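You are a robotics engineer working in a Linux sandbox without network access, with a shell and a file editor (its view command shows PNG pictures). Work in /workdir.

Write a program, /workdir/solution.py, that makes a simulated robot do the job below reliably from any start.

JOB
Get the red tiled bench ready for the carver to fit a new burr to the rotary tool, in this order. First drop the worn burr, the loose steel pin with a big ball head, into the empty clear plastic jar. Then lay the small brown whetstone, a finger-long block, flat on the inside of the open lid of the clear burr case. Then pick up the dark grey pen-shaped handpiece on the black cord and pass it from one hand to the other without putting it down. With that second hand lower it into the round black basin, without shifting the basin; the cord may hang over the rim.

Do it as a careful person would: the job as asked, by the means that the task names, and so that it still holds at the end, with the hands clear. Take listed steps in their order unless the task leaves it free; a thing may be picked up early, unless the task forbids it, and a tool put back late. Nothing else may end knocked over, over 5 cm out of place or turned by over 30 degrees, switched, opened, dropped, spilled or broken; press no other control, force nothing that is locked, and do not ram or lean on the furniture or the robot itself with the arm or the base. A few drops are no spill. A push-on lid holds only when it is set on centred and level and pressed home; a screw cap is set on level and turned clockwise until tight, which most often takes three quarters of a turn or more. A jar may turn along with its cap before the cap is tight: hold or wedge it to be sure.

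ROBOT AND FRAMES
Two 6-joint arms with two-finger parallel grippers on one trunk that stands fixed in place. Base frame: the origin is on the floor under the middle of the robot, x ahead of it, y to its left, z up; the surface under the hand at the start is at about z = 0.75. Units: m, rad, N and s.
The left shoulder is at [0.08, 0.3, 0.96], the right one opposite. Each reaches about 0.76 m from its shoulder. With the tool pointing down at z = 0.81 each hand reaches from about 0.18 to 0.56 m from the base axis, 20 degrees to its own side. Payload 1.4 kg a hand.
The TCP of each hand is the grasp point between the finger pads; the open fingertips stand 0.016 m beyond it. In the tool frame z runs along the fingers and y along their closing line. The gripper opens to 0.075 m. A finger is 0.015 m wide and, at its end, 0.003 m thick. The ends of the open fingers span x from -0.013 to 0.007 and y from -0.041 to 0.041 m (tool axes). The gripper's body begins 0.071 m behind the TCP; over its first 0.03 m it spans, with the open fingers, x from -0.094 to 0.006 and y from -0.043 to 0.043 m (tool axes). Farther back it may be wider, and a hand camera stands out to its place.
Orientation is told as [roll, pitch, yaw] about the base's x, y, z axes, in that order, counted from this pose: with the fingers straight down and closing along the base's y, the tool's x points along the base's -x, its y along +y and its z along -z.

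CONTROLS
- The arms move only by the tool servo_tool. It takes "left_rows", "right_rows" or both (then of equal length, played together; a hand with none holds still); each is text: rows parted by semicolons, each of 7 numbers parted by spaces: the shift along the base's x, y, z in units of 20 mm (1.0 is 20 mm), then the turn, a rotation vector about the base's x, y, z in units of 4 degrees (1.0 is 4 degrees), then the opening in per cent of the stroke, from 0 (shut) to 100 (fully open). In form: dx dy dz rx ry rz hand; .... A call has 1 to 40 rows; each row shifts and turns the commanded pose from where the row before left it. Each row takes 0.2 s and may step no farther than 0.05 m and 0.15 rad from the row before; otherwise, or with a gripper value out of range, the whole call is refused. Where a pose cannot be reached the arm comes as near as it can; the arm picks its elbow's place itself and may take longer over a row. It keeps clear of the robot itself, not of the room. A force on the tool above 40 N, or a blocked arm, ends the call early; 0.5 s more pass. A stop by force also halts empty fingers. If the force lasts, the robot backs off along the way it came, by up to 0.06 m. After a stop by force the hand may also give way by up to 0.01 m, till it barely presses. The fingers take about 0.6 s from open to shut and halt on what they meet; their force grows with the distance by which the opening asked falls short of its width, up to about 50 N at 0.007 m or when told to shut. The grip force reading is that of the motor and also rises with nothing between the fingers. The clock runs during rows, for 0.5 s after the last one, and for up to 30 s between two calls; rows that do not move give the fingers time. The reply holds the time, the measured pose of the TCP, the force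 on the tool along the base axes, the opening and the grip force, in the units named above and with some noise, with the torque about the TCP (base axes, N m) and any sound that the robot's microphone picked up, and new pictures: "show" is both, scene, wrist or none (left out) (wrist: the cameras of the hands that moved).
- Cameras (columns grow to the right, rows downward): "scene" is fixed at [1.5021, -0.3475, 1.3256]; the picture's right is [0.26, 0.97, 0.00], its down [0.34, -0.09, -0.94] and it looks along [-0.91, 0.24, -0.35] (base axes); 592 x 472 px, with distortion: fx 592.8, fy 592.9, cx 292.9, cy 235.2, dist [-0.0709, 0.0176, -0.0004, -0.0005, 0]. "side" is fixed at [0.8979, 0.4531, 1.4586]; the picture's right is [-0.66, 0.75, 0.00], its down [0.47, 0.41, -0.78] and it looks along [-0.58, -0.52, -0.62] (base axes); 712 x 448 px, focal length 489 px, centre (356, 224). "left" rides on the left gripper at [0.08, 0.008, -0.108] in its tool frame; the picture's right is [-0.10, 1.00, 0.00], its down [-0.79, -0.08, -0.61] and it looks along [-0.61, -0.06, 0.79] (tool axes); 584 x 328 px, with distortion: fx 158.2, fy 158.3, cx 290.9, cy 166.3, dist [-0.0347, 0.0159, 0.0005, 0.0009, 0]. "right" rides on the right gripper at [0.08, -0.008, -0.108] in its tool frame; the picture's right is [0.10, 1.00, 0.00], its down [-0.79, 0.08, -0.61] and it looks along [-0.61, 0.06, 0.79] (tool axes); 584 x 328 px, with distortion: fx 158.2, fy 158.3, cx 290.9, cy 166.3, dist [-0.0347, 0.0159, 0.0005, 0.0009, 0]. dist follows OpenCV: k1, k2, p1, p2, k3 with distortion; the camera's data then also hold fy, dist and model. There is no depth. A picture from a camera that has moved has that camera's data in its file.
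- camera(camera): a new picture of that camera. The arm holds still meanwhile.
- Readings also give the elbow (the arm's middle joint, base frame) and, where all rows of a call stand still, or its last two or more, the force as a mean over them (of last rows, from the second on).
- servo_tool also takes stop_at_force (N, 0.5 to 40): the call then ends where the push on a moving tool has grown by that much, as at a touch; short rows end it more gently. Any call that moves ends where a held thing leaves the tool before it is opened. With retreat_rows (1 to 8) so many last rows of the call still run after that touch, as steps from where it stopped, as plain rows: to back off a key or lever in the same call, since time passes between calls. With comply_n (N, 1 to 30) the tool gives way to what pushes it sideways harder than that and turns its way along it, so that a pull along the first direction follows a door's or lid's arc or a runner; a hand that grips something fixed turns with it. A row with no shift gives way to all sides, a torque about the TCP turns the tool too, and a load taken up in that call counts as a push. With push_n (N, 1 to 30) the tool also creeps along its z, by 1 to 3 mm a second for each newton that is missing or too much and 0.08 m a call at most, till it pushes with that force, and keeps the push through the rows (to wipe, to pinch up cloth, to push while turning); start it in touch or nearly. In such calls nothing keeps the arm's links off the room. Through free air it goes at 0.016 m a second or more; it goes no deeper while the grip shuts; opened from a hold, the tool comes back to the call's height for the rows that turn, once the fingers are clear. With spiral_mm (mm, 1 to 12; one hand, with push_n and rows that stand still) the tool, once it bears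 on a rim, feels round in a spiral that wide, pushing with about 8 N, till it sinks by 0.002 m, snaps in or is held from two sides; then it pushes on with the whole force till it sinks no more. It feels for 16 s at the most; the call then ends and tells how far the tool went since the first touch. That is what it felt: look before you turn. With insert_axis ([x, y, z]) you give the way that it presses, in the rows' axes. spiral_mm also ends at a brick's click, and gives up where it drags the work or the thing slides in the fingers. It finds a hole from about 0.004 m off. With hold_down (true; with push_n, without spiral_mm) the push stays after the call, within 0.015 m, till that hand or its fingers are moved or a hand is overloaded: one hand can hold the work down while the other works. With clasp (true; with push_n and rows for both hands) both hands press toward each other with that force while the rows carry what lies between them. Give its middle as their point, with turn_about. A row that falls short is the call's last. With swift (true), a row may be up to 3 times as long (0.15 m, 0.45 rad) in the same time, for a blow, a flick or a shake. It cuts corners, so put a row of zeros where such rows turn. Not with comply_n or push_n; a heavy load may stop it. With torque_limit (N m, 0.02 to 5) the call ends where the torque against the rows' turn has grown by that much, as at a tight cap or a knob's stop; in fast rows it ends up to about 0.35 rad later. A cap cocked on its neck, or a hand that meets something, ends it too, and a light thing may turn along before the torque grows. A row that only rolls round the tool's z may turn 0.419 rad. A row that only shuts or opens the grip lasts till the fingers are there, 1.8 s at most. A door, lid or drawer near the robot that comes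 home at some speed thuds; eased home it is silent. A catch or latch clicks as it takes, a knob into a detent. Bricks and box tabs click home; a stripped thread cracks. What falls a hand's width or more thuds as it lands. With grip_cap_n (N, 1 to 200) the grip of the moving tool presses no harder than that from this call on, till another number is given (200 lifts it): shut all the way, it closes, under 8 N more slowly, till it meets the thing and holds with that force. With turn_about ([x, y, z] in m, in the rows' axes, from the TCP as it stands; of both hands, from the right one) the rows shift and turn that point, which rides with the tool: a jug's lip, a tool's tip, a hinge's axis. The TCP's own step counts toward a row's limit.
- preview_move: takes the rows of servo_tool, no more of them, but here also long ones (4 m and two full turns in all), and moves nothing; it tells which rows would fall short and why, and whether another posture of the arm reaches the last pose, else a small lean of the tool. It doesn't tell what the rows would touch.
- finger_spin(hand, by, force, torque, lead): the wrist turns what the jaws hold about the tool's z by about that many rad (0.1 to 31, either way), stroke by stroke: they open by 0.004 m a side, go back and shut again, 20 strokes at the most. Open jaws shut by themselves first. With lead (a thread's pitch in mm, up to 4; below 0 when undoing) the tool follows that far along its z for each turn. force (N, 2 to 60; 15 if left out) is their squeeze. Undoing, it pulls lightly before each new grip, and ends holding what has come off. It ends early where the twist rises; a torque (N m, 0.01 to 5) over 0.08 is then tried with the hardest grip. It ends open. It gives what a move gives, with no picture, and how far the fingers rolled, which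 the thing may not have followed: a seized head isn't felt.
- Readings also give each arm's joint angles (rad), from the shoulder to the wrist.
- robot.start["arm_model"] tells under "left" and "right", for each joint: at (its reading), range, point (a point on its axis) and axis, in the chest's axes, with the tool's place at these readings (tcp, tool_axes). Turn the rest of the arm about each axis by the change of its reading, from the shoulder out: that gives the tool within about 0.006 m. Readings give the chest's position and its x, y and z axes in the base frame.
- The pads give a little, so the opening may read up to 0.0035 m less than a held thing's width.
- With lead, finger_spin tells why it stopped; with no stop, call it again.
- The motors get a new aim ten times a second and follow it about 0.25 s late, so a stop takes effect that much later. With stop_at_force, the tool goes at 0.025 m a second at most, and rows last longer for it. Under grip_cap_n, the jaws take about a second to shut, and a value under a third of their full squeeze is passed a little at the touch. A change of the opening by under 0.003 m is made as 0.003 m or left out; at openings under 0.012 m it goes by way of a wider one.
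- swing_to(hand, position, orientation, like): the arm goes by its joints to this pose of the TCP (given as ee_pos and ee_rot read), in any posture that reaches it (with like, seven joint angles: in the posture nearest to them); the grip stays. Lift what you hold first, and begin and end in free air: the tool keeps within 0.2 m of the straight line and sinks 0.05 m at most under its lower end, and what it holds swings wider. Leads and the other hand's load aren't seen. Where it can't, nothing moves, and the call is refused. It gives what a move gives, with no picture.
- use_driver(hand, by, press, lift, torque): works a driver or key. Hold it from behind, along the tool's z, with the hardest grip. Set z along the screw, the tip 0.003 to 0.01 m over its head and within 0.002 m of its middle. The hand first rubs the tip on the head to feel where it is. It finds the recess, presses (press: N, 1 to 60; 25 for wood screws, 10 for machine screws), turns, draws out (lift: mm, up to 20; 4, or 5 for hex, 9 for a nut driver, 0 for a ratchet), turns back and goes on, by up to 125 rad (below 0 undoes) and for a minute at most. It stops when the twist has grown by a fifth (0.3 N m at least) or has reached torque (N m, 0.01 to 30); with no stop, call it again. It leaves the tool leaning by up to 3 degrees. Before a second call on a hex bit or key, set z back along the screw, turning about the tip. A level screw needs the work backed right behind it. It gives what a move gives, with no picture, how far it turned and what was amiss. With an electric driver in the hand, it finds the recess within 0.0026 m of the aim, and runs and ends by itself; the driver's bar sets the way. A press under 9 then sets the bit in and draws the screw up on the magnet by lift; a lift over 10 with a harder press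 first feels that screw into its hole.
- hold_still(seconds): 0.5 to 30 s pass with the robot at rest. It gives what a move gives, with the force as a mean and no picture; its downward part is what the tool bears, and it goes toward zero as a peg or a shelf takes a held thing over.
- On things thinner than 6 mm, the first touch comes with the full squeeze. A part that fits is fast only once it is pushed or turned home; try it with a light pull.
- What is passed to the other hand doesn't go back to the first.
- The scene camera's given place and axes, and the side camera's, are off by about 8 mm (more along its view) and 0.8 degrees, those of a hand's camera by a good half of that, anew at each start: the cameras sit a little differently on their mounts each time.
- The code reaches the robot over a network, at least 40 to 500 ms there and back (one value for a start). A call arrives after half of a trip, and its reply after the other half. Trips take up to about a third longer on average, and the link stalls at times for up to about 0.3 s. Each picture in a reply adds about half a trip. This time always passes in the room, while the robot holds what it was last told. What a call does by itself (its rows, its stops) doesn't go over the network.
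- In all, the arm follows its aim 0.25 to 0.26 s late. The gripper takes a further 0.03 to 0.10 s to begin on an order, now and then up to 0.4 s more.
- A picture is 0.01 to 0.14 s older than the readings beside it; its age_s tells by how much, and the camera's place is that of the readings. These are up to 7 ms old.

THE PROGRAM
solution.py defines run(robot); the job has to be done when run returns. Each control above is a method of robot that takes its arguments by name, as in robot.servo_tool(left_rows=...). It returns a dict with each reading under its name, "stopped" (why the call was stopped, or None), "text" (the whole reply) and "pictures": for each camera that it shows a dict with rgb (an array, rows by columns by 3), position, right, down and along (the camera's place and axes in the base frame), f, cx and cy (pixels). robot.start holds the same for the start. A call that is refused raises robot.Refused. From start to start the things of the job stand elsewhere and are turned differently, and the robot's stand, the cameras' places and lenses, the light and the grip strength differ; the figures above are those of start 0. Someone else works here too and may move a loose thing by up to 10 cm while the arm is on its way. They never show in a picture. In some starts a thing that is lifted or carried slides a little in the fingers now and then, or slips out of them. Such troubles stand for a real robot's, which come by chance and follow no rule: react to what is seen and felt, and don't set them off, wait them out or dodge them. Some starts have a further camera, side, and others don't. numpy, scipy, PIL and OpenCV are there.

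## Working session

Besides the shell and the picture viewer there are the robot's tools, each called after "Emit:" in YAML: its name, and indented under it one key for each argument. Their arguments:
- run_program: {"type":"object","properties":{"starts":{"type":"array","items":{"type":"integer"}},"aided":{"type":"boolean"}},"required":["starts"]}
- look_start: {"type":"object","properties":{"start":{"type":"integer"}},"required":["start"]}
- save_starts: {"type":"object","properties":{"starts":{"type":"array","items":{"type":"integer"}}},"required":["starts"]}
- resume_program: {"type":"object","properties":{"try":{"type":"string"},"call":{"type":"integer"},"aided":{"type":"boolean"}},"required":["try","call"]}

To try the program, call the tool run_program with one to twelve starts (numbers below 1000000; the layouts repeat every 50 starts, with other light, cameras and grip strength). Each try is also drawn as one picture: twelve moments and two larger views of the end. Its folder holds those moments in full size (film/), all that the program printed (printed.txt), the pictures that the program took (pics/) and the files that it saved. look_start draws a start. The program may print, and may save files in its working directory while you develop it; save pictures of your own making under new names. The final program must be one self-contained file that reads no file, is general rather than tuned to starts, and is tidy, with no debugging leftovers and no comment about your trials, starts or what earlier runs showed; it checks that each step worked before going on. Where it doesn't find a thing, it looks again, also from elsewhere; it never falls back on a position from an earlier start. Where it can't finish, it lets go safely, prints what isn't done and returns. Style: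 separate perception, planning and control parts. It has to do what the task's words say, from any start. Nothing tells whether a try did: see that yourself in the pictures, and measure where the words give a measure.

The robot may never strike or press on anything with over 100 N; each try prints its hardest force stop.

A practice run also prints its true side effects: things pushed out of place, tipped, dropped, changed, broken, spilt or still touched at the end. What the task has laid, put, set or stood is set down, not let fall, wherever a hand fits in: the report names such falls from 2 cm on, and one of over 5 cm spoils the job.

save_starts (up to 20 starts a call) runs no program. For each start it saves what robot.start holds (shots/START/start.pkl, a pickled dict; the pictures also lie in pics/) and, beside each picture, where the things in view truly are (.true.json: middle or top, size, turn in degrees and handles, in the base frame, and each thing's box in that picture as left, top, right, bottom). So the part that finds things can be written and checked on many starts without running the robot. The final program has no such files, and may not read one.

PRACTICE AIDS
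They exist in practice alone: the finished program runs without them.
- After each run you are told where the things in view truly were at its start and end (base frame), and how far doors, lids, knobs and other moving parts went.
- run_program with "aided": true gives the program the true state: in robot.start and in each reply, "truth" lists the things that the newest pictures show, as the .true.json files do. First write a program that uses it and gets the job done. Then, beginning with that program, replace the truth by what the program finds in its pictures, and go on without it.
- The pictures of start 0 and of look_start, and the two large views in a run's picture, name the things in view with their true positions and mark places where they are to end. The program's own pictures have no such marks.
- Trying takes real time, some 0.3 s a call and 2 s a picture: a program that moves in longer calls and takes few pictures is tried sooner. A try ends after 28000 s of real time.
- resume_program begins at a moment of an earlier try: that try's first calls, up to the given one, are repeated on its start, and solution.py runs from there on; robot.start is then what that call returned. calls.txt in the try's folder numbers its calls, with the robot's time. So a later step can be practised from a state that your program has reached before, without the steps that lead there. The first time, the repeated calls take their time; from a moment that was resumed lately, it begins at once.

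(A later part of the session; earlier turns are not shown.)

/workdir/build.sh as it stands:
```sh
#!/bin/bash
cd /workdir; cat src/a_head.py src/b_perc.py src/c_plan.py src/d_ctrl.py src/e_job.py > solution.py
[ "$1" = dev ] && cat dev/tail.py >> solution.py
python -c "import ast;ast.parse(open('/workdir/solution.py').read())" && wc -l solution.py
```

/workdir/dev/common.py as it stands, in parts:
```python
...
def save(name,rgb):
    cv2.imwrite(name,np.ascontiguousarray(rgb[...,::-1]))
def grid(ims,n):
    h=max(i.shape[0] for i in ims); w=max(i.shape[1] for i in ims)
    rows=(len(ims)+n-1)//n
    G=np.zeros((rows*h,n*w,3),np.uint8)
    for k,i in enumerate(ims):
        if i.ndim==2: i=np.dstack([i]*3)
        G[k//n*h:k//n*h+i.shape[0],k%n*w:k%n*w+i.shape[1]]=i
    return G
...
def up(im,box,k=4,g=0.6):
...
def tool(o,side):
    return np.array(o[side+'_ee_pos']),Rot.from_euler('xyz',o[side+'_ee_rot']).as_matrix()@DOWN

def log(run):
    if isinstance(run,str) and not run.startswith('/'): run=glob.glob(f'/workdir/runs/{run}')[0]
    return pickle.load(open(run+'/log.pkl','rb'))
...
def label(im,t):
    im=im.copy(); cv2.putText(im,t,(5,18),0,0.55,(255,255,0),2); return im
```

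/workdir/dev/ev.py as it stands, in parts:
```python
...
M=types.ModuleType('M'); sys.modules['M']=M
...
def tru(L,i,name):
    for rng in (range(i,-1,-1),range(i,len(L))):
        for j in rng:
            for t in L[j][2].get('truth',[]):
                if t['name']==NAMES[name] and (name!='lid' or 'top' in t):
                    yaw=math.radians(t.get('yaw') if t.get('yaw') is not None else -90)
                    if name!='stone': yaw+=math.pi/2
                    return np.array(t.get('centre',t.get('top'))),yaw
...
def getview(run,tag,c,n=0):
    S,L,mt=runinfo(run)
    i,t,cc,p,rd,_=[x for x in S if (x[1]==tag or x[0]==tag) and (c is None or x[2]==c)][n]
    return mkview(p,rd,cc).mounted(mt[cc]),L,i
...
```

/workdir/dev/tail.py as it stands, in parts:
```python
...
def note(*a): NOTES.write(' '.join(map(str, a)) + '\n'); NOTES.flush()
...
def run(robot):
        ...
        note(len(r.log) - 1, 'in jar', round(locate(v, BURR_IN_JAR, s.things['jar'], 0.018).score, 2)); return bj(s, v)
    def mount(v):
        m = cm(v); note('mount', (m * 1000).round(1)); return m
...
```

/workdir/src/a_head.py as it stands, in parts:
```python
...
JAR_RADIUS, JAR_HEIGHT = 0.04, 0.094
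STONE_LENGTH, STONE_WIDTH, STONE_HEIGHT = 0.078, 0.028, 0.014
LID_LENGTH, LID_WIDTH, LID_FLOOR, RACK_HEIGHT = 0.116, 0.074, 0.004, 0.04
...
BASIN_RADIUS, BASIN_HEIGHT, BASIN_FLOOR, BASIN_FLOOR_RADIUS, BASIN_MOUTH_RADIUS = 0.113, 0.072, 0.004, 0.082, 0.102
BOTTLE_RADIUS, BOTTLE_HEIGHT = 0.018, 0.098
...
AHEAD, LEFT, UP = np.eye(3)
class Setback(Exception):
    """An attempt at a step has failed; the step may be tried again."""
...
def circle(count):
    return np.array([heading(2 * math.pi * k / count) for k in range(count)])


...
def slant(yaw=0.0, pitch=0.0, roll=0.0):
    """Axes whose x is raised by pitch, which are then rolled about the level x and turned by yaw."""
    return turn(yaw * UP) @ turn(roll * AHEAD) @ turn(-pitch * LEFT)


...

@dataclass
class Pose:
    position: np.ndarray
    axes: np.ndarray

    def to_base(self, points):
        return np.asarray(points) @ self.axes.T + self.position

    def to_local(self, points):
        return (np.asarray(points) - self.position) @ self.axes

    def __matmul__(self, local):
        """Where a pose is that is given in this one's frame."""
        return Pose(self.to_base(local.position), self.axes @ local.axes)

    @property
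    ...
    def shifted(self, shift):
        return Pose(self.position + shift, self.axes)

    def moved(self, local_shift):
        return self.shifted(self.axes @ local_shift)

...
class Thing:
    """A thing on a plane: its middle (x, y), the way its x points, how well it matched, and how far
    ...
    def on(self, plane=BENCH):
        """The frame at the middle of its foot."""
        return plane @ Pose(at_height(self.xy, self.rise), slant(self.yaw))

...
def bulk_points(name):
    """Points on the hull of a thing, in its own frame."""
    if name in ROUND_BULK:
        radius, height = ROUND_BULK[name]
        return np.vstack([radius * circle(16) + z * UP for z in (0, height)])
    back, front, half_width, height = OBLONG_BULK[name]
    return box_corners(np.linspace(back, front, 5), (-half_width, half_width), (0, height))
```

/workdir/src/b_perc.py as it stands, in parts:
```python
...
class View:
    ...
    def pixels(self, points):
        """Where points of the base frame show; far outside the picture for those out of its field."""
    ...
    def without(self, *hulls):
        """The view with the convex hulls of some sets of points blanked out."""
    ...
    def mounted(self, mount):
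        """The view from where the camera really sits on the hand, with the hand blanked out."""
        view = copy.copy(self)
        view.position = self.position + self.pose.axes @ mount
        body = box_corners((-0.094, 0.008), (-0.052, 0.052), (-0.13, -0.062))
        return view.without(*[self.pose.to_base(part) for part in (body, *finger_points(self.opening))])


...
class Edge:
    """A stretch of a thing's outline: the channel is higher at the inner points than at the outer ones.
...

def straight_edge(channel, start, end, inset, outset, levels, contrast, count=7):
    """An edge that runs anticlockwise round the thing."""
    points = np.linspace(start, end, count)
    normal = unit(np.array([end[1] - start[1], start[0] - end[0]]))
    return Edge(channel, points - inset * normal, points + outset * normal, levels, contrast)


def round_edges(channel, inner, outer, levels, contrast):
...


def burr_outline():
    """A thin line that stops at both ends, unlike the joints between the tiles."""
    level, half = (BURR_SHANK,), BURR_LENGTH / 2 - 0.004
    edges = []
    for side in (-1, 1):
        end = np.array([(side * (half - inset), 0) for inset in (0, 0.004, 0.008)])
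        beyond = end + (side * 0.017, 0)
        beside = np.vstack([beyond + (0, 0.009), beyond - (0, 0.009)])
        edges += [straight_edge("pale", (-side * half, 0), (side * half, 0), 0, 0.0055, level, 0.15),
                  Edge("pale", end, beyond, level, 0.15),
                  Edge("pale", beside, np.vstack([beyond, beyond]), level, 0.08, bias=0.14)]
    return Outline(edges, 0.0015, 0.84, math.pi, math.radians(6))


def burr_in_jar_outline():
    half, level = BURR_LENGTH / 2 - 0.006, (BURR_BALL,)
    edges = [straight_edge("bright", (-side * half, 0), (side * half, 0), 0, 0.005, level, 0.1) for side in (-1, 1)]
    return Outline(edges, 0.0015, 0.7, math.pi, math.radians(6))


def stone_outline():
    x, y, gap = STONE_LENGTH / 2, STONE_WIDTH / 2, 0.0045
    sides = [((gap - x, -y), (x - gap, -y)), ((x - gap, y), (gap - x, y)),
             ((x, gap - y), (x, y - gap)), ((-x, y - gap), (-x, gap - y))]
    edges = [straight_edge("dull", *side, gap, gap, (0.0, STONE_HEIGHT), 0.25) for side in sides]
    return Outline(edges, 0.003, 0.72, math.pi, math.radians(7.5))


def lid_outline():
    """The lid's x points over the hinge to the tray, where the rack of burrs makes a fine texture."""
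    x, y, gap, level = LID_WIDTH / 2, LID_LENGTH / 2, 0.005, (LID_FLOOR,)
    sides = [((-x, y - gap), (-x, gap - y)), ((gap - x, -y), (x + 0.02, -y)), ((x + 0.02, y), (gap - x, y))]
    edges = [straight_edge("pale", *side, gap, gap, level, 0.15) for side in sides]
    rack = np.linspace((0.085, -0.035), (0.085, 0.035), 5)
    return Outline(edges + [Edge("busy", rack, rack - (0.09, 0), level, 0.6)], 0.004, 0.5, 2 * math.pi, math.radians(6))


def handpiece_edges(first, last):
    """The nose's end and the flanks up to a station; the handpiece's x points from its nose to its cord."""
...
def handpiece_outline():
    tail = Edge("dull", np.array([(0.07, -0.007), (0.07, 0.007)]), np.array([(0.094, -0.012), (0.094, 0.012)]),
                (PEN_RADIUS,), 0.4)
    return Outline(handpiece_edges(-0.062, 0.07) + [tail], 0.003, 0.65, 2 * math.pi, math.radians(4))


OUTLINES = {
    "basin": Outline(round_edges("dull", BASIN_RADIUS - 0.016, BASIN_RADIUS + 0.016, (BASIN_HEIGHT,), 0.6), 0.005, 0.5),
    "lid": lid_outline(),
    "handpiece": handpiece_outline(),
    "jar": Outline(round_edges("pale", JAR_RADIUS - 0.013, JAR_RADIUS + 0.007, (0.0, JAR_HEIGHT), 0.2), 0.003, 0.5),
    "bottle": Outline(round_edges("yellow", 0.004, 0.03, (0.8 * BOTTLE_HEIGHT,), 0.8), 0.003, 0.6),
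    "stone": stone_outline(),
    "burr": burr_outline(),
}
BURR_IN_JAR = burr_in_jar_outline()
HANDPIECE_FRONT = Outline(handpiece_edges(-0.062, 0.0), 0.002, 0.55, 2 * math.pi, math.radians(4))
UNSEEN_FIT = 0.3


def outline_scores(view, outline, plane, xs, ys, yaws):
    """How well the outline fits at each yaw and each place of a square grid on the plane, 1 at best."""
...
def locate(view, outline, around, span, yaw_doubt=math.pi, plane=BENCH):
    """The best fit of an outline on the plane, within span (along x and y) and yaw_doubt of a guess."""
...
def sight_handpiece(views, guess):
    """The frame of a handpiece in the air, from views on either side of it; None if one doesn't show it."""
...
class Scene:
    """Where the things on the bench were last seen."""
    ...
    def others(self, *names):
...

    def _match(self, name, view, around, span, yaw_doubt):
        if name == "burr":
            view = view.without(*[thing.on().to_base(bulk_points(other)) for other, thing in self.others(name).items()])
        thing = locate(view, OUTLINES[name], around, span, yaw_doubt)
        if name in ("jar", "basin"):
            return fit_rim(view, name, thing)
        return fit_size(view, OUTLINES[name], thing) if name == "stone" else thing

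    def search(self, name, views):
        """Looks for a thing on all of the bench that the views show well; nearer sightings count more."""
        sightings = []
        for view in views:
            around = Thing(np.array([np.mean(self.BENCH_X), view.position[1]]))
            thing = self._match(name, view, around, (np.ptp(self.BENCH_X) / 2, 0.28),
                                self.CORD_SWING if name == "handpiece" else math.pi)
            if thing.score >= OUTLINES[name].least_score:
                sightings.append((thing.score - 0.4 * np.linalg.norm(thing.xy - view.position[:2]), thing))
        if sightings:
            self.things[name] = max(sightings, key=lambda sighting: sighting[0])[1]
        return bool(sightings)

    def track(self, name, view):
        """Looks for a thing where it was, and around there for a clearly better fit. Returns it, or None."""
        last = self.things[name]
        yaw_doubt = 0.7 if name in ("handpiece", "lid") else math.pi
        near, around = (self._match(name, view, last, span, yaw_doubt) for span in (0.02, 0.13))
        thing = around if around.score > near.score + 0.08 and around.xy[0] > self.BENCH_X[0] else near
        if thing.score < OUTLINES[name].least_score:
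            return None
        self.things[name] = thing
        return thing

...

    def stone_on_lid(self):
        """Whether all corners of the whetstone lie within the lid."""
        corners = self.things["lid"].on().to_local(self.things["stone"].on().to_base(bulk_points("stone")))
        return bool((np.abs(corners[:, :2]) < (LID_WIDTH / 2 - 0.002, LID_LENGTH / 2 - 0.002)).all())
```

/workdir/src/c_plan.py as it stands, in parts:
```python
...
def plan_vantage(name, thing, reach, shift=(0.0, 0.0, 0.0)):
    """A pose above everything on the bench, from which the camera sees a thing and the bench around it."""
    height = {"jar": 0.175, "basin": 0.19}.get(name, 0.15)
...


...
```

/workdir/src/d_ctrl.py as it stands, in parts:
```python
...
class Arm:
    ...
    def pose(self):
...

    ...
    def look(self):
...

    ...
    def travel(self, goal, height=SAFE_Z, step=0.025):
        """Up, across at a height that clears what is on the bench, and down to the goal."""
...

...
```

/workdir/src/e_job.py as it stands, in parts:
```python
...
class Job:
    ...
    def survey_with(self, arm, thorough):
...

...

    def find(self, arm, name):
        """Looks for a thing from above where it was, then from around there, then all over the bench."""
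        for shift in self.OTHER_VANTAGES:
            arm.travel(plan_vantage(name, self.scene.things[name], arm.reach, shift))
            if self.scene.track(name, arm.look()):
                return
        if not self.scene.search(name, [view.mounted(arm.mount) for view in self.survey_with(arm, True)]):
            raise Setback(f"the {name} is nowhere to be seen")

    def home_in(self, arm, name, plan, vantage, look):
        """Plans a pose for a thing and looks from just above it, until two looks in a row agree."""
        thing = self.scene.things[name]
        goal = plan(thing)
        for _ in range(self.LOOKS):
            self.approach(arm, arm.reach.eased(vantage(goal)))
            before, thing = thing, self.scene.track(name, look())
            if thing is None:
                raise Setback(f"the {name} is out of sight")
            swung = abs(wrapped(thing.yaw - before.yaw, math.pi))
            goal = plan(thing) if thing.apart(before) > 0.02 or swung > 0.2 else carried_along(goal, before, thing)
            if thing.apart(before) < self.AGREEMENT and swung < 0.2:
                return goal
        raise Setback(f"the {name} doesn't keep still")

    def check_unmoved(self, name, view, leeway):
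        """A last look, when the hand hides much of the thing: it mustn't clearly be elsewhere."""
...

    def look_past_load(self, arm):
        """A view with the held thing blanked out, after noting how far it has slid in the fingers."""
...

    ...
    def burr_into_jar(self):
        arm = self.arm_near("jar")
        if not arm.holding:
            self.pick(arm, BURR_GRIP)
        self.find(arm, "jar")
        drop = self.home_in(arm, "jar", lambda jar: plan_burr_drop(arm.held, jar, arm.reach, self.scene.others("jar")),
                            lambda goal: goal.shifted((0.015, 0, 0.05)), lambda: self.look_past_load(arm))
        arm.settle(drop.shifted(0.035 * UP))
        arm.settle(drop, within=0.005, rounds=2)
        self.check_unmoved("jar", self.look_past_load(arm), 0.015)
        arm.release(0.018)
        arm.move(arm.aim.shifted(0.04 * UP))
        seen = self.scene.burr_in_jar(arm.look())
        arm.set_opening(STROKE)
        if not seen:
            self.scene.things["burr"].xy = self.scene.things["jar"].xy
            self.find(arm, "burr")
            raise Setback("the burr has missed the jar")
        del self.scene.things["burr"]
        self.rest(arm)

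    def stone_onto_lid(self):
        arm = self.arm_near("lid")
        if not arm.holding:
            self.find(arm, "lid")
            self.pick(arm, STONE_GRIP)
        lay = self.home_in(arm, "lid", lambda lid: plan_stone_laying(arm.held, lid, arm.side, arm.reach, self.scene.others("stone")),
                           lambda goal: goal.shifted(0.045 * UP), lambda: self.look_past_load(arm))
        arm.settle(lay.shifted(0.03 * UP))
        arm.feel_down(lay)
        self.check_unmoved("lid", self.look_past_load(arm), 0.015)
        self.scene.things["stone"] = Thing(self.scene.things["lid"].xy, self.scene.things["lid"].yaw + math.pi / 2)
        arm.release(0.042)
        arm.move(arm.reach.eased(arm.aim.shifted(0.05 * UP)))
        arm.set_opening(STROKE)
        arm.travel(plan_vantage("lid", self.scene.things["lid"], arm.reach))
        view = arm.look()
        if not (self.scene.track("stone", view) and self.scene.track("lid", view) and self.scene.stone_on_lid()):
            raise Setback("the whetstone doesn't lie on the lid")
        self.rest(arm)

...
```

```bash
cd /workdir && cat > dev/sub.py <<'E'
def sub(f,a,b):
    f={'H':'src/a_head.py','P':'src/b_perc.py','C':'src/c_plan.py','D':'src/d_ctrl.py','J':'src/e_job.py','T':'dev/tail.py'}.get(f,f)
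    s=open(f).read(); assert s.count(a)==1,(f,a[:60],s.count(a)); open(f,'w').write(s.replace(a,b))
def between(f,a,z,b):
    f={'H':'src/a_head.py','P':'src/b_perc.py','C':'src/c_plan.py','D':'src/d_ctrl.py','J':'src/e_job.py','T':'dev/tail.py'}.get(f,f)
    s=open(f).read(); assert s.count(a)==1,(f,a[:60],s.count(a)); i=s.index(a); j=len(s) if z is None else s.index(z,i+1)
    open(f,'w').write(s[:i]+b+s[j:])
E
python - <<'E'
import sys; sys.path.insert(0,'dev')
from sub import *
between('P','@dataclass\nclass Outline','def straight_edge','''@dataclass
class Outline:
    """What a thing looks like from above, and how finely it is searched for.

    A fit of least_score counts where the thing is expected, one of sure_score anywhere.
    """
    edges: list
    step: float
    least_score: float
    sure_score: float = 1.0
    period: float = 0.0
    yaw_step: float = 0.0


''')
sub('P','Outline(edges, 0.0015, 0.84, math.pi,','Outline(edges, 0.0015, 0.78, 0.86, math.pi,')
sub('P','Outline(edges, 0.0015, 0.7, math.pi,','Outline(edges, 0.0015, 0.7, 1.0, math.pi,')
between('P','def stone_outline','def lid_outline','''def stone_outline(channel, levels, contrast):
    x, y, gap = STONE_LENGTH / 2, STONE_WIDTH / 2, 0.0045
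    sides = [((gap - x, -y), (x - gap, -y)), ((x - gap, y), (gap - x, y)),
             ((x, gap - y), (x, y - gap)), ((-x, y - gap), (-x, gap - y))]
    edges = [straight_edge(channel, *side, gap, gap, levels, contrast) for side in sides]
    return Outline(edges, 0.003, 0.62, 0.8, math.pi, math.radians(7.5))


''')
sub('P','''    return Outline(edges + [Edge("busy", rack, rack - (0.09, 0), level, 0.6)], 0.004, 0.5, 2 * math.pi, math.radians(6))''',
'''    edges.append(Edge("busy", rack, rack - (0.09, 0), level, 0.6))
    return Outline(edges, 0.004, 0.5, 0.66, 2 * math.pi, math.radians(6))''')
sub('P','[tail], 0.003, 0.65, 2','[tail], 0.003, 0.62, 0.72, 2')
between('P','OUTLINES = {','UNSEEN_FIT','''OUTLINES = {
    "basin": Outline(round_edges("dull", BASIN_RADIUS - 0.016, BASIN_RADIUS + 0.016, (BASIN_HEIGHT,), 0.6),
                     0.005, 0.5, 0.55),
    "lid": lid_outline(),
    "handpiece": handpiece_outline(),
    "jar": Outline(round_edges("pale", JAR_RADIUS - 0.013, JAR_RADIUS + 0.007, (0.0, JAR_HEIGHT), 0.2),
                   0.003, 0.5, 0.6),
    "bottle": Outline(round_edges("yellow", 0.004, 0.03, (0.8 * BOTTLE_HEIGHT,), 0.8), 0.003, 0.6, 0.6),
    "stone": stone_outline("dull", (0.0, STONE_HEIGHT), 0.25),
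    "burr": burr_outline(),
}
BURR_IN_JAR = burr_in_jar_outline()
STONE_ON_LID = stone_outline("dark", (STONE_HEIGHT,), 0.12)
HANDPIECE_FRONT = Outline(handpiece_edges(-0.062, 0.0), 0.002, 0.55, 1.0, 2 * math.pi, math.radians(4))
''')
sub('P','''            if thing.score >= OUTLINES[name].least_score:
                sightings''','''            if thing.score >= OUTLINES[name].sure_score:
                sightings''')
between('P','''        thing = around if around.score''','    def burr_in_jar','''        if around.score >= max(near.score + 0.08, OUTLINES[name].sure_score) and around.xy[0] > self.BENCH_X[0]:
            self.things[name] = around
        elif near.score >= OUTLINES[name].least_score:
            self.things[name] = near
        else:
            return None
        return self.things[name]

''')
between('P','    def stone_on_lid',None,'''    def stone_on_lid(self, view):
        """Whether the whetstone lies along the middle of the lid."""
        floor = self.things["lid"].on().shifted(LID_FLOOR * UP)
        return locate(view, STONE_ON_LID, Thing(np.zeros(2), math.pi / 2), 0.012, 0.3, floor).score >= STONE_ON_LID.least_score
''')
sub('P','''        if name == "burr":
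            view = view.without(*[thing.on().to_base(bulk_points(other)) for other, thing in self.others(name).items()])
''','''        lookalikes = {"burr": self.others(name), "stone": self.others(name, "basin")}.get(name, {})
        view = view.without(*[thing.on().to_base(bulk_points(other)) for other, thing in lookalikes.items()])
''')
between('J','    def find(self','    def home_in','''    def spot(self, arm, name):
        """Looks for a thing from above where it was, then from around there, then all over the bench."""
        for shift in self.OTHER_VANTAGES:
            arm.travel(plan_vantage(name, self.scene.things[name], arm.reach, shift))
            if self.scene.track(name, arm.look()):
                return True
        return self.scene.search(name, [view.mounted(arm.mount) for view in self.survey_with(arm, True)])

    def find(self, arm, name):
        if not self.spot(arm, name):
            raise Setback(f"the {name} is nowhere to be seen")

    def confirm(self, arm, name, holder, in_place):
        """Looks from several sides for a thing in its holder, and failing that on the bench around it."""
        for shift in self.OTHER_VANTAGES[:4]:
            arm.travel(plan_vantage(holder, self.scene.things[holder], arm.reach, shift))
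            view = arm.look()
            if self.scene.track(holder, view) and in_place(view):
                return
        if self.spot(arm, name):
            raise Setback(f"the {name} has missed the {holder}")
        print(f"The {name} can't be made out at the {holder}, but it isn't on the bench either.")

''')
sub('J','''        if not seen:
            self.scene.things["burr"].xy = self.scene.things["jar"].xy
            self.find(arm, "burr")
            raise Setback("the burr has missed the jar")
''','''        self.scene.things["burr"].xy = self.scene.things["jar"].xy
        if not seen and self.spot(arm, "burr"):
            raise Setback("the burr has missed the jar")
''')
sub('J','''        arm.travel(plan_vantage("lid", self.scene.things["lid"], arm.reach))
        view = arm.look()
        if not (self.scene.track("stone", view) and self.scene.track("lid", view) and self.scene.stone_on_lid()):
            raise Setback("the whetstone doesn't lie on the lid")
''','''        self.confirm(arm, "stone", "lid", self.scene.stone_on_lid)
''')
sub('J','''        self.check_unmoved("lid", self.look_past_load(arm), 0.015)
''','''        self.check_unmoved("lid", self.look_past_load(arm), 0.02)
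''')
sub('T',"    def mount(v):","""    sol = Scene.stone_on_lid
    def onlid(s, v):
        ok = sol(s, v); note(len(r.log) - 1, 'on lid', ok); return ok
    Scene.stone_on_lid = onlid
    def mount(v):""")
E
./build.sh dev
```

```text
1317 solution.py
```

Emit:
run_program:
  starts: [50,56]
  aided: true

```text
start 50: the program ran to its end; ended at 386 s after 226 calls; force stops 0; side effects: none; picture: runs/008_start50/film.png
truly, at the start (base frame, m): round burr middle [0.406, -0.17, 0.753], turned -90.0 degrees; plastic jar top [0.5, -0.35, 0.753], turned -90.0 degrees; small whetstone middle [0.322, 0.265, 0.757], turned 94.0 degrees; burr case lid top [0.513, 0.23, 0.754], turned -90.0 degrees; rotary handpiece middle [0.54, -0.21, 0.763], turned -90.0 degrees; black rubber basin top [0.52, 0.02, 0.754], turned -90.0 degrees; plastic jar middle [0.5, -0.35, 0.797], turned -90.0 degrees; glue bottle middle [0.45, 0.45, 0.799], turned -90.0 degrees; burr case lid middle [0.513, 0.23, 0.753], turned to 180.0 degrees (shut 0.0, open 180.0); collet ring middle [0.541, -0.21, 0.763], turned to 0.0 degrees (shut 0.0, open 60.0); needle burr middle [0.591, 0.268, 0.771], turned -90.0 degrees; ball burr middle [0.591, 0.274, 0.771], turned -90.0 degrees; drum burr middle [0.593, 0.279, 0.772], turned -90.0 degrees; cone burr middle [0.593, 0.262, 0.772], turned -90.0 degrees; drum burr middle [0.59, 0.25, 0.77], turned -90.0 degrees; burr rack middle [0.58, 0.23, 0.762], turned to 38.7 degrees (shut 0.0, open 75.0)
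truly, at the end (base frame, m): round burr middle [0.498, -0.351, 0.757], turned -90.0 degrees; plastic jar top [0.5, -0.35, 0.753], turned -90.0 degrees; small whetstone middle [0.512, 0.229, 0.761], turned 86.0 degrees; burr case lid top [0.512, 0.23, 0.754], turned -90.0 degrees; rotary handpiece middle [0.53, 0.022, 0.786], turned -7.0 degrees; black rubber basin top [0.52, 0.02, 0.754], turned -90.0 degrees; plastic jar middle [0.5, -0.35, 0.797], turned -90.0 degrees; glue bottle middle [0.45, 0.45, 0.799], turned -90.0 degrees; burr case lid middle [0.512, 0.23, 0.753], turned to 180.0 degrees (shut 0.0, open 180.0); needle burr middle [0.59, 0.268, 0.771], turned -90.0 degrees; ball burr middle [0.59, 0.274, 0.771], turned -90.0 degrees; flame burr middle [0.589, 0.256, 0.77], turned -90.0 degrees; drum burr middle [0.592, 0.279, 0.772], turned -90.0 degrees; burr rack middle [0.579, 0.23, 0.762], turned to 38.6 degrees (shut 0.0, open 75.0); cone burr middle [0.592, 0.262, 0.772], turned -90.0 degrees; drum burr middle [0.589, 0.25, 0.77], turned -90.0 degrees
truly, parts that move: burr case lid turns from 0 (shut) to 180 (open) degrees: 180 at the start, 180 to 180 on the way, 180 at the end; collet ring turns from 0 (shut) to 60 (open) degrees: 0 at the start, 0 to 0 on the way, 0 at the end; burr rack turns from 0 (shut) to 75 (open) degrees: 38.7 at the start, 38.6 to 38.7 on the way, 38.6 at the end; burr case lid turns from 0 (shut) to 180 (open) degrees: 180 at the start, 180 to 180 on the way, 180 at the end
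Setback in laying the whetstone on the lid: the left arm stopped: stopped in row 6 (left hand): the held thing left the tool; the commanded pose is now the measured one.
Setback in laying the whetstone on the lid: the left arm stopped: stopped in row 6 (left hand): the held thing left the tool; the commanded pose is now the measured one.
Done.

start 56: the program ran to its end; ended at 239 s after 157 calls; force stops 0; side effects: none; picture: runs/008_start56/film.png
truly, at the start (base frame, m): round burr middle [0.356, -0.17, 0.753], turned -90.0 degrees; plastic jar top [0.45, -0.35, 0.753], turned -90.0 degrees; small whetstone middle [0.334, 0.334, 0.757], turned 14.0 degrees; burr case lid top [0.463, 0.23, 0.754], turned -90.0 degrees; rotary handpiece middle [0.49, -0.21, 0.763], turned -90.0 degrees; black rubber basin top [0.47, 0.02, 0.754], turned -90.0 degrees; glue bottle middle [0.4, 0.45, 0.799], turned -90.0 degrees; burr case lid middle [0.463, 0.23, 0.753], turned to 180.0 degrees (shut 0.0, open 180.0); burr rack middle [0.53, 0.23, 0.762], turned to 38.7 degrees (shut 0.0, open 75.0); drum burr middle [0.543, 0.221, 0.772], turned -90.0 degrees; flame burr middle [0.543, 0.198, 0.772], turned -90.0 degrees; drum burr middle [0.539, 0.192, 0.769], turned -90.0 degrees; ball burr middle [0.542, 0.186, 0.771], turned -90.0 degrees; burr case middle [0.54, 0.23, 0.756], turned -90.0 degrees; collet ring middle [0.491, -0.21, 0.763], turned to 0.0 degrees (shut 0.0, open 60.0); needle burr middle [0.543, 0.181, 0.772], turned -90.0 degrees
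truly, at the end (base frame, m): round burr middle [0.444, -0.35, 0.757], turned 49.0 degrees; plastic jar top [0.45, -0.35, 0.753], turned -90.0 degrees; small whetstone middle [0.462, 0.228, 0.761], turned -90.0 degrees; burr case lid top [0.463, 0.23, 0.754], turned -90.0 degrees; rotary handpiece middle [0.494, 0.022, 0.787], turned -84.0 degrees; black rubber basin top [0.471, 0.02, 0.754], turned -91.0 degrees; plastic jar middle [0.45, -0.35, 0.797], turned -90.0 degrees; glue bottle middle [0.4, 0.45, 0.799], turned -90.0 degrees; burr case lid middle [0.463, 0.23, 0.753], turned to 180.0 degrees (shut 0.0, open 180.0); needle burr middle [0.542, 0.268, 0.77], turned -90.0 degrees; ball burr middle [0.542, 0.273, 0.77], turned -90.0 degrees; drum burr middle [0.544, 0.279, 0.772], turned -90.0 degrees; flame burr middle [0.541, 0.256, 0.769], turned -90.0 degrees; cone burr middle [0.544, 0.262, 0.772], turned -90.0 degrees; drum burr middle [0.54, 0.25, 0.769], turned -90.0 degrees; burr rack middle [0.53, 0.23, 0.762], turned to 36.6 degrees (shut 0.0, open 75.0)
truly, parts that move: burr case lid turns from 0 (shut) to 180 (open) degrees: 180 at the start, 180 to 180 on the way, 180 at the end; burr rack turns from 0 (shut) to 75 (open) degrees: 38.7 at the start, 36.6 to 38.7 on the way, 36.6 at the end; collet ring turns from 0 (shut) to 60 (open) degrees: 0 at the start, 0 to 0 on the way, 0 at the end; power switch turns from -14 (shut) to 14 (open) degrees: -14 at the start, -14 to -14 on the way, -14 at the end; direction switch slides from 0 (shut) to 16 (open) mm: 0 at the start, 0 to 0 on the way, 0 at the end
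Done.
```

```bash
cd /workdir && sed -n '/in jar/,$p' runs/008_start50/notes.txt | cut -c1-120 | grep -v 'lid find'; echo; sed -n '/on lid/,$p' runs/008_start56/notes.txt | cut -c1-120
```

```text
64 in jar 1.0
70 track stone pick/find/spot [0.32  0.267] -86 s=0.98 rise=0 err=[-2.  2.] 0
72 track stone pick/home_in [0.322 0.267] -86 s=0.99 rise=0 err=[-0.  2.] 0
84 track stone pick [0.321 0.266] -85 s=0.97 rise=0 err=[-1.  1.] 1
87 slid stone [-0. -0. 16.] by 0.3 op 0.0274
88 STOP stone_onto_lid/home_in/approach stopped in row 6 (left hand): the held thing left the tool; the commanded pose i
88 !! Setback in laying the whetstone on the lid: the left arm stopped: stopped in row 6 (left hand): the held thing lef
99 track stone pick/find/spot [0.369 0.26 ] -72 s=0.95 rise=0 err=[-2.  0.] -0
101 track stone pick/home_in [0.371 0.26 ] -72 s=0.99 rise=0 err=[0. 0.] 0
112 track stone pick [0.371 0.261] -72 s=0.97 rise=0 err=[0. 1.] -0
114 STOP stone_onto_lid/pick stopped in row 6 (left hand): the held thing left the tool; the commanded pose is now the m
114 !! Setback in laying the whetstone on the lid: the left arm stopped: stopped in row 6 (left hand): the held thing le
125 track stone pick/find/spot [0.359 0.262] -72 s=0.99 rise=0 err=[-3.  2.] -1
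127 track stone pick/home_in [0.362 0.259] -70 s=0.99 rise=0 err=[-0. -1.] 1
140 track stone pick [0.362 0.261] -71 s=0.98 rise=0 err=[-0.  1.] -0
143 slid stone [ 2.  0. 16.] by -1.7 op 0.0274
145 slid stone [ 2.  0. 16.] by -0.6 op 0.0274
145 track lid home_in/look_past_load [0.512 0.23 ] -4 s=0.64 rise=0 err=[-1.  0.] -4
155 slid stone [ 2.  0. 16.] by -0.0 op 0.0274
155 track lid look_past_load [0.511 0.232] -3 s=0.52 rise=0 err=[-2.  2.] -3
160 track lid confirm [0.521 0.232] -0 s=0.74 rise=0 err=[9. 2.] -0
160 on lid True
163 track handpiece pick/find/spot [ 0.538 -0.21 ] 1 s=0.92 rise=0 err=[-2.  0.] 1
165 track handpiece pick/home_in [ 0.531 -0.211] 0 s=0.86 rise=0 err=[-9. -1.] 0
178 track handpiece pick [ 0.566 -0.211] 3 s=0.77 rise=0 err=[26. -1.] 3
181 slid handpiece [26. -0.  9.] by 20.2 op 0.0281
189 sight (array([16.,  0.,  1.]), array([-1.,  1.]), array([-4., -4.,  2.]))
200 slid handpiece [-31.  -0.  11.] by -9.3 op 0.0224
202 slid handpiece [-31.  -0.  11.] by unseen op 0.0224
202 track basin home_in/look_past_load [0.518 0.02 ] 0 s=0.72 rise=3 err=[-2.  0.] 0
204 slid handpiece [-31.  -0.  11.] by unseen op 0.0224
204 track basin home_in/look_past_load [0.518 0.02 ] 0 s=0.68 rise=3 err=[-2.  0.] 0
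225 track basin handpiece_into_basin [0.518 0.02 ] 0 s=0.72 rise=2 err=[-2. -0.] 0
226 !! Done.
time 386.2 calls 227

89 on lid True
92 track handpiece pick/find/spot [ 0.492 -0.205] 4 s=0.91 rise=0 err=[2. 5.] 4
94 track handpiece pick/home_in [ 0.489 -0.205] 5 s=0.91 rise=0 err=[-1.  5.] 5
107 track handpiece pick [ 0.507 -0.208] 2 s=0.78 rise=0 err=[17.  2.] 2
110 slid handpiece [26.  0. 14.] by 20.7 op 0.0285
117 sight (array([ 20.,  12., -24.]), array([3., 6.]), array([-7., 21.,  1.]))
128 slid handpiece [-19.   0.  13.] by -20.3 op 0.0199
130 slid handpiece [-19.   0.  13.] by unseen op 0.0199
130 track basin home_in/look_past_load [0.463 0.029] 0 s=0.61 rise=-8 err=[-7.  9.] 0
132 slid handpiece [-19.   0.  13.] by unseen op 0.0199
132 track basin home_in/look_past_load [0.465 0.03 ] 0 s=0.65 rise=-9 err=[-5. 10.] 0
156 track basin handpiece_into_basin [0.459 0.028] 0 s=0.77 rise=-5 err=[-12.   8.] 0
157 !! Done.
time 239.1 calls 158
```

View /workdir/runs/008_start50/film.png

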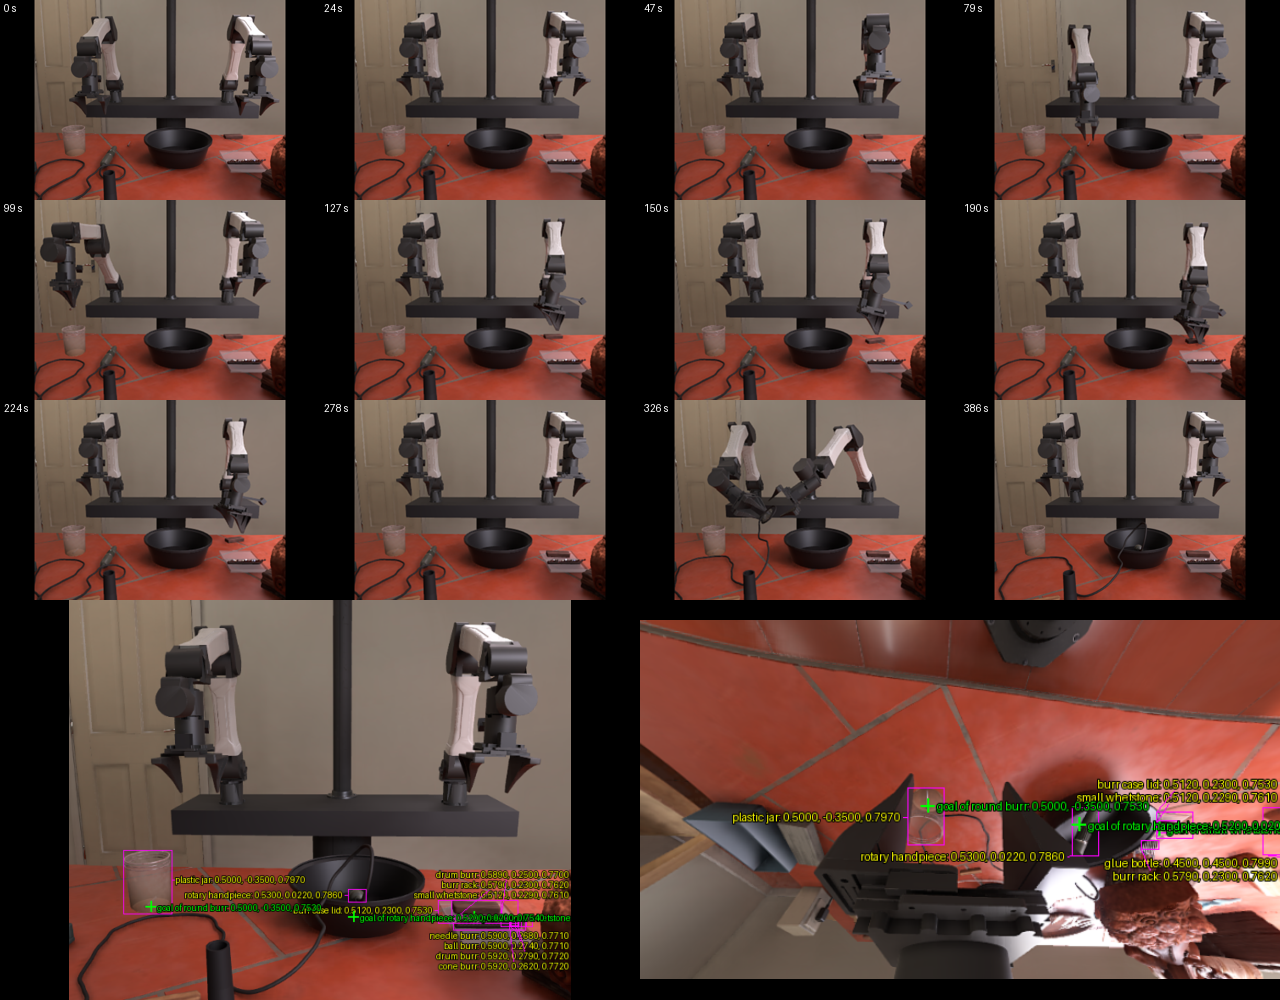

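```bash
cd /workdir && cat > /tmp/a.py <<'E'
import sys; sys.path.insert(0,'/workdir/dev')
from ev import *
ims=[]
for run,idx in (('008_start50',(187,189,200,202,225)),('008_start56',(115,117,128,130,156))):
  for i in idx:
    v,L,i=getview(run,i,None); t=tru(L,i,'handpiece')
    print(run,i,(v.pose.to_local(t[0])*1000).round())
    ims.append(label(up(v.picture['rgb'],(190,10,400,250),1.7,0.6),f'{run[-2:]} {i}'))
save('/tmp/a.png',grid(ims,5))
E
python /tmp/a.py
```

```text
008_start50 187 [-20.  72.  87.]
008_start50 189 [-21.   4.  73.]
008_start50 200 [-44.   6.  -5.]
008_start50 202 [-41.  -1.  -2.]
008_start50 225 [ 45.  39. 148.]
008_start56 115 [-20.  68.  84.]
008_start56 117 [-19.   5.  71.]
008_start56 128 [-46. -12.  20.]
008_start56 130 [-53. -13.   0.]
008_start56 156 [  5.  15. 162.]
```

View /tmp/a.png

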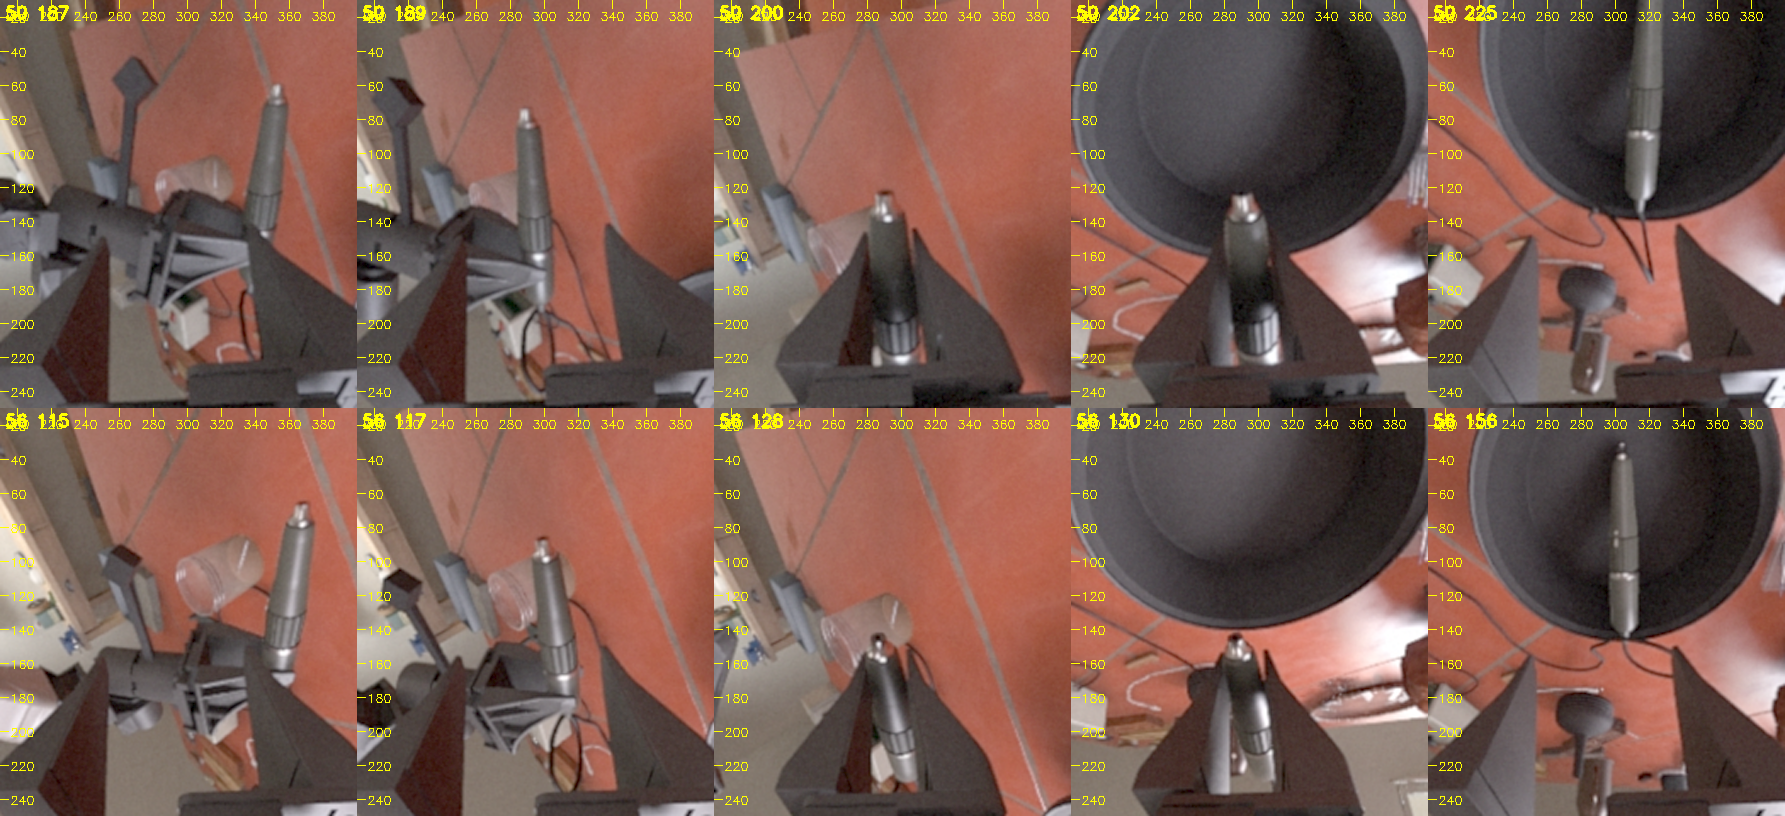

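```bash
cd /workdir && cat > /tmp/a.py <<'E'
import sys; sys.path.insert(0,'/workdir/dev')
from ev import *
ims=[]
for run,idx in (('008_start50',(187,189,200)),('008_start56',(115,117,128))):
    V=[getview(run,i,None)[0] for i in idx]; L=log(run)
    t=tru(L,idx[1],'handpiece')
    g=M.Pose(t[0],M.slant(roll=M.math.radians(55))).moved(-M.PEN_RADIUS*M.UP)
    s=M.sight_handpiece(V[:2],g)
    st=np.array([(x,y,M.PEN_RADIUS) for x in (-0.078,-0.065,-0.013,0.015) for y in (0,)])
    for k,v in enumerate(V):
        im=up(v.picture['rgb'],(240,40,400,240),3,0.6)
        if k<2: P=s.to_base(st)
        else: P=v.pose.to_base([(-0.041-x,0,-0.002) for x in st[:,0]])
        for u,w in v.pixels(P): cv2.circle(im,(int((u-240+.5)*3),int((w-40+.5)*3)),3,(0,255,0),-1)
        ims.append(im)
    for i in range(idx[1],idx[2]):
        n,k,o=L[i]; t=tru(L,i,'handpiece')
        if n!='camera': print(i,k['tag'][-22:],o['left_opening'],o['right_opening'],(M.Pose(*tool(o,'left')).to_local(t[0])*1000).round(),np.round(t[0],3),o['left_wrist_force'])
save('/tmp/a.png',grid(ims,3))
E
python /tmp/a.py
```

```text
190 o_basin/pass_handpiece 0.0749 0.0281 [-42.  11.  42.] [ 0.429 -0.167  0.88 ] [0.5, 1.6, 1.7]
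191 o_basin/pass_handpiece 0.0749 0.0281 [-46.   4.  37.] [ 0.429 -0.167  0.88 ] [-0.8, 1.4, 1.3]
192 o_basin/pass_handpiece 0.0749 0.0281 [-48.  -2.  -4.] [ 0.429 -0.167  0.88 ] [-3.5, 4.3, 1.3]
193 o_basin/pass_handpiece 0.0749 0.0281 [-45.   3.  -4.] [ 0.429 -0.167  0.88 ] [-3.3, 3.2, 0.4]
194 ass_handpiece/close_on 0.0224 0.0281 [-44.   6.  -5.] [ 0.429 -0.167  0.879] [-2.0, 1.8, 1.5]
195 o_basin/pass_handpiece 0.0224 0.0281 [-44.   6.  -5.] [ 0.429 -0.167  0.879] [-1.9, 3.2, 0.7]
196 o_basin/pass_handpiece 0.0224 0.0281 [-44.   6.  -4.] [ 0.429 -0.167  0.88 ] [-1.9, 1.4, -2.8]
197 e_handpiece_to/release 0.0224 0.0749 [-44.   6.  -4.] [ 0.424 -0.162  0.873] [-0.9, 0.8, -2.4]
198 ece/leave_handpiece_to 0.0224 0.0749 [-44.   6.  -4.] [ 0.424 -0.162  0.873] [-0.2, 1.4, -3.7]
199 eave_handpiece_to/rest 0.0224 0.0749 [-44.   6.  -5.] [ 0.424 -0.162  0.873] [-0.2, 1.4, -1.9]
118 o_basin/pass_handpiece 0.0749 0.0285 [-46. -20.  57.] [ 0.405 -0.186  0.884] [4.8, -2.9, -1.4]
119 o_basin/pass_handpiece 0.0749 0.0285 [-47. -13.  58.] [ 0.405 -0.186  0.884] [3.7, -1.9, -1.3]
120 o_basin/pass_handpiece 0.0749 0.0285 [-48.  -5.  27.] [ 0.405 -0.186  0.884] [-4.2, 5.4, 1.1]
121 o_basin/pass_handpiece 0.0749 0.0285 [-46. -10.  20.] [ 0.405 -0.186  0.884] [-4.0, 4.2, 0.8]
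122 ass_handpiece/close_on 0.0199 0.0281 [-45. -13.  20.] [ 0.405 -0.187  0.885] [-3.2, 2.9, 0.8]
123 o_basin/pass_handpiece 0.0199 0.0281 [-45. -13.  20.] [ 0.405 -0.187  0.885] [-2.0, 3.9, 0.0]
124 o_basin/pass_handpiece 0.0199 0.0281 [-46. -13.  20.] [ 0.405 -0.187  0.886] [-0.6, 1.4, -2.0]
125 e_handpiece_to/release 0.0199 0.0749 [-46. -11.  20.] [ 0.401 -0.182  0.878] [-0.2, 0.4, -2.7]
126 ece/leave_handpiece_to 0.0199 0.0749 [-46. -11.  20.] [ 0.401 -0.182  0.878] [-0.2, 1.3, -2.3]
127 eave_handpiece_to/rest 0.0199 0.0749 [-46. -12.  20.] [ 0.401 -0.182  0.878] [-0.4, 1.9, -2.8]
```

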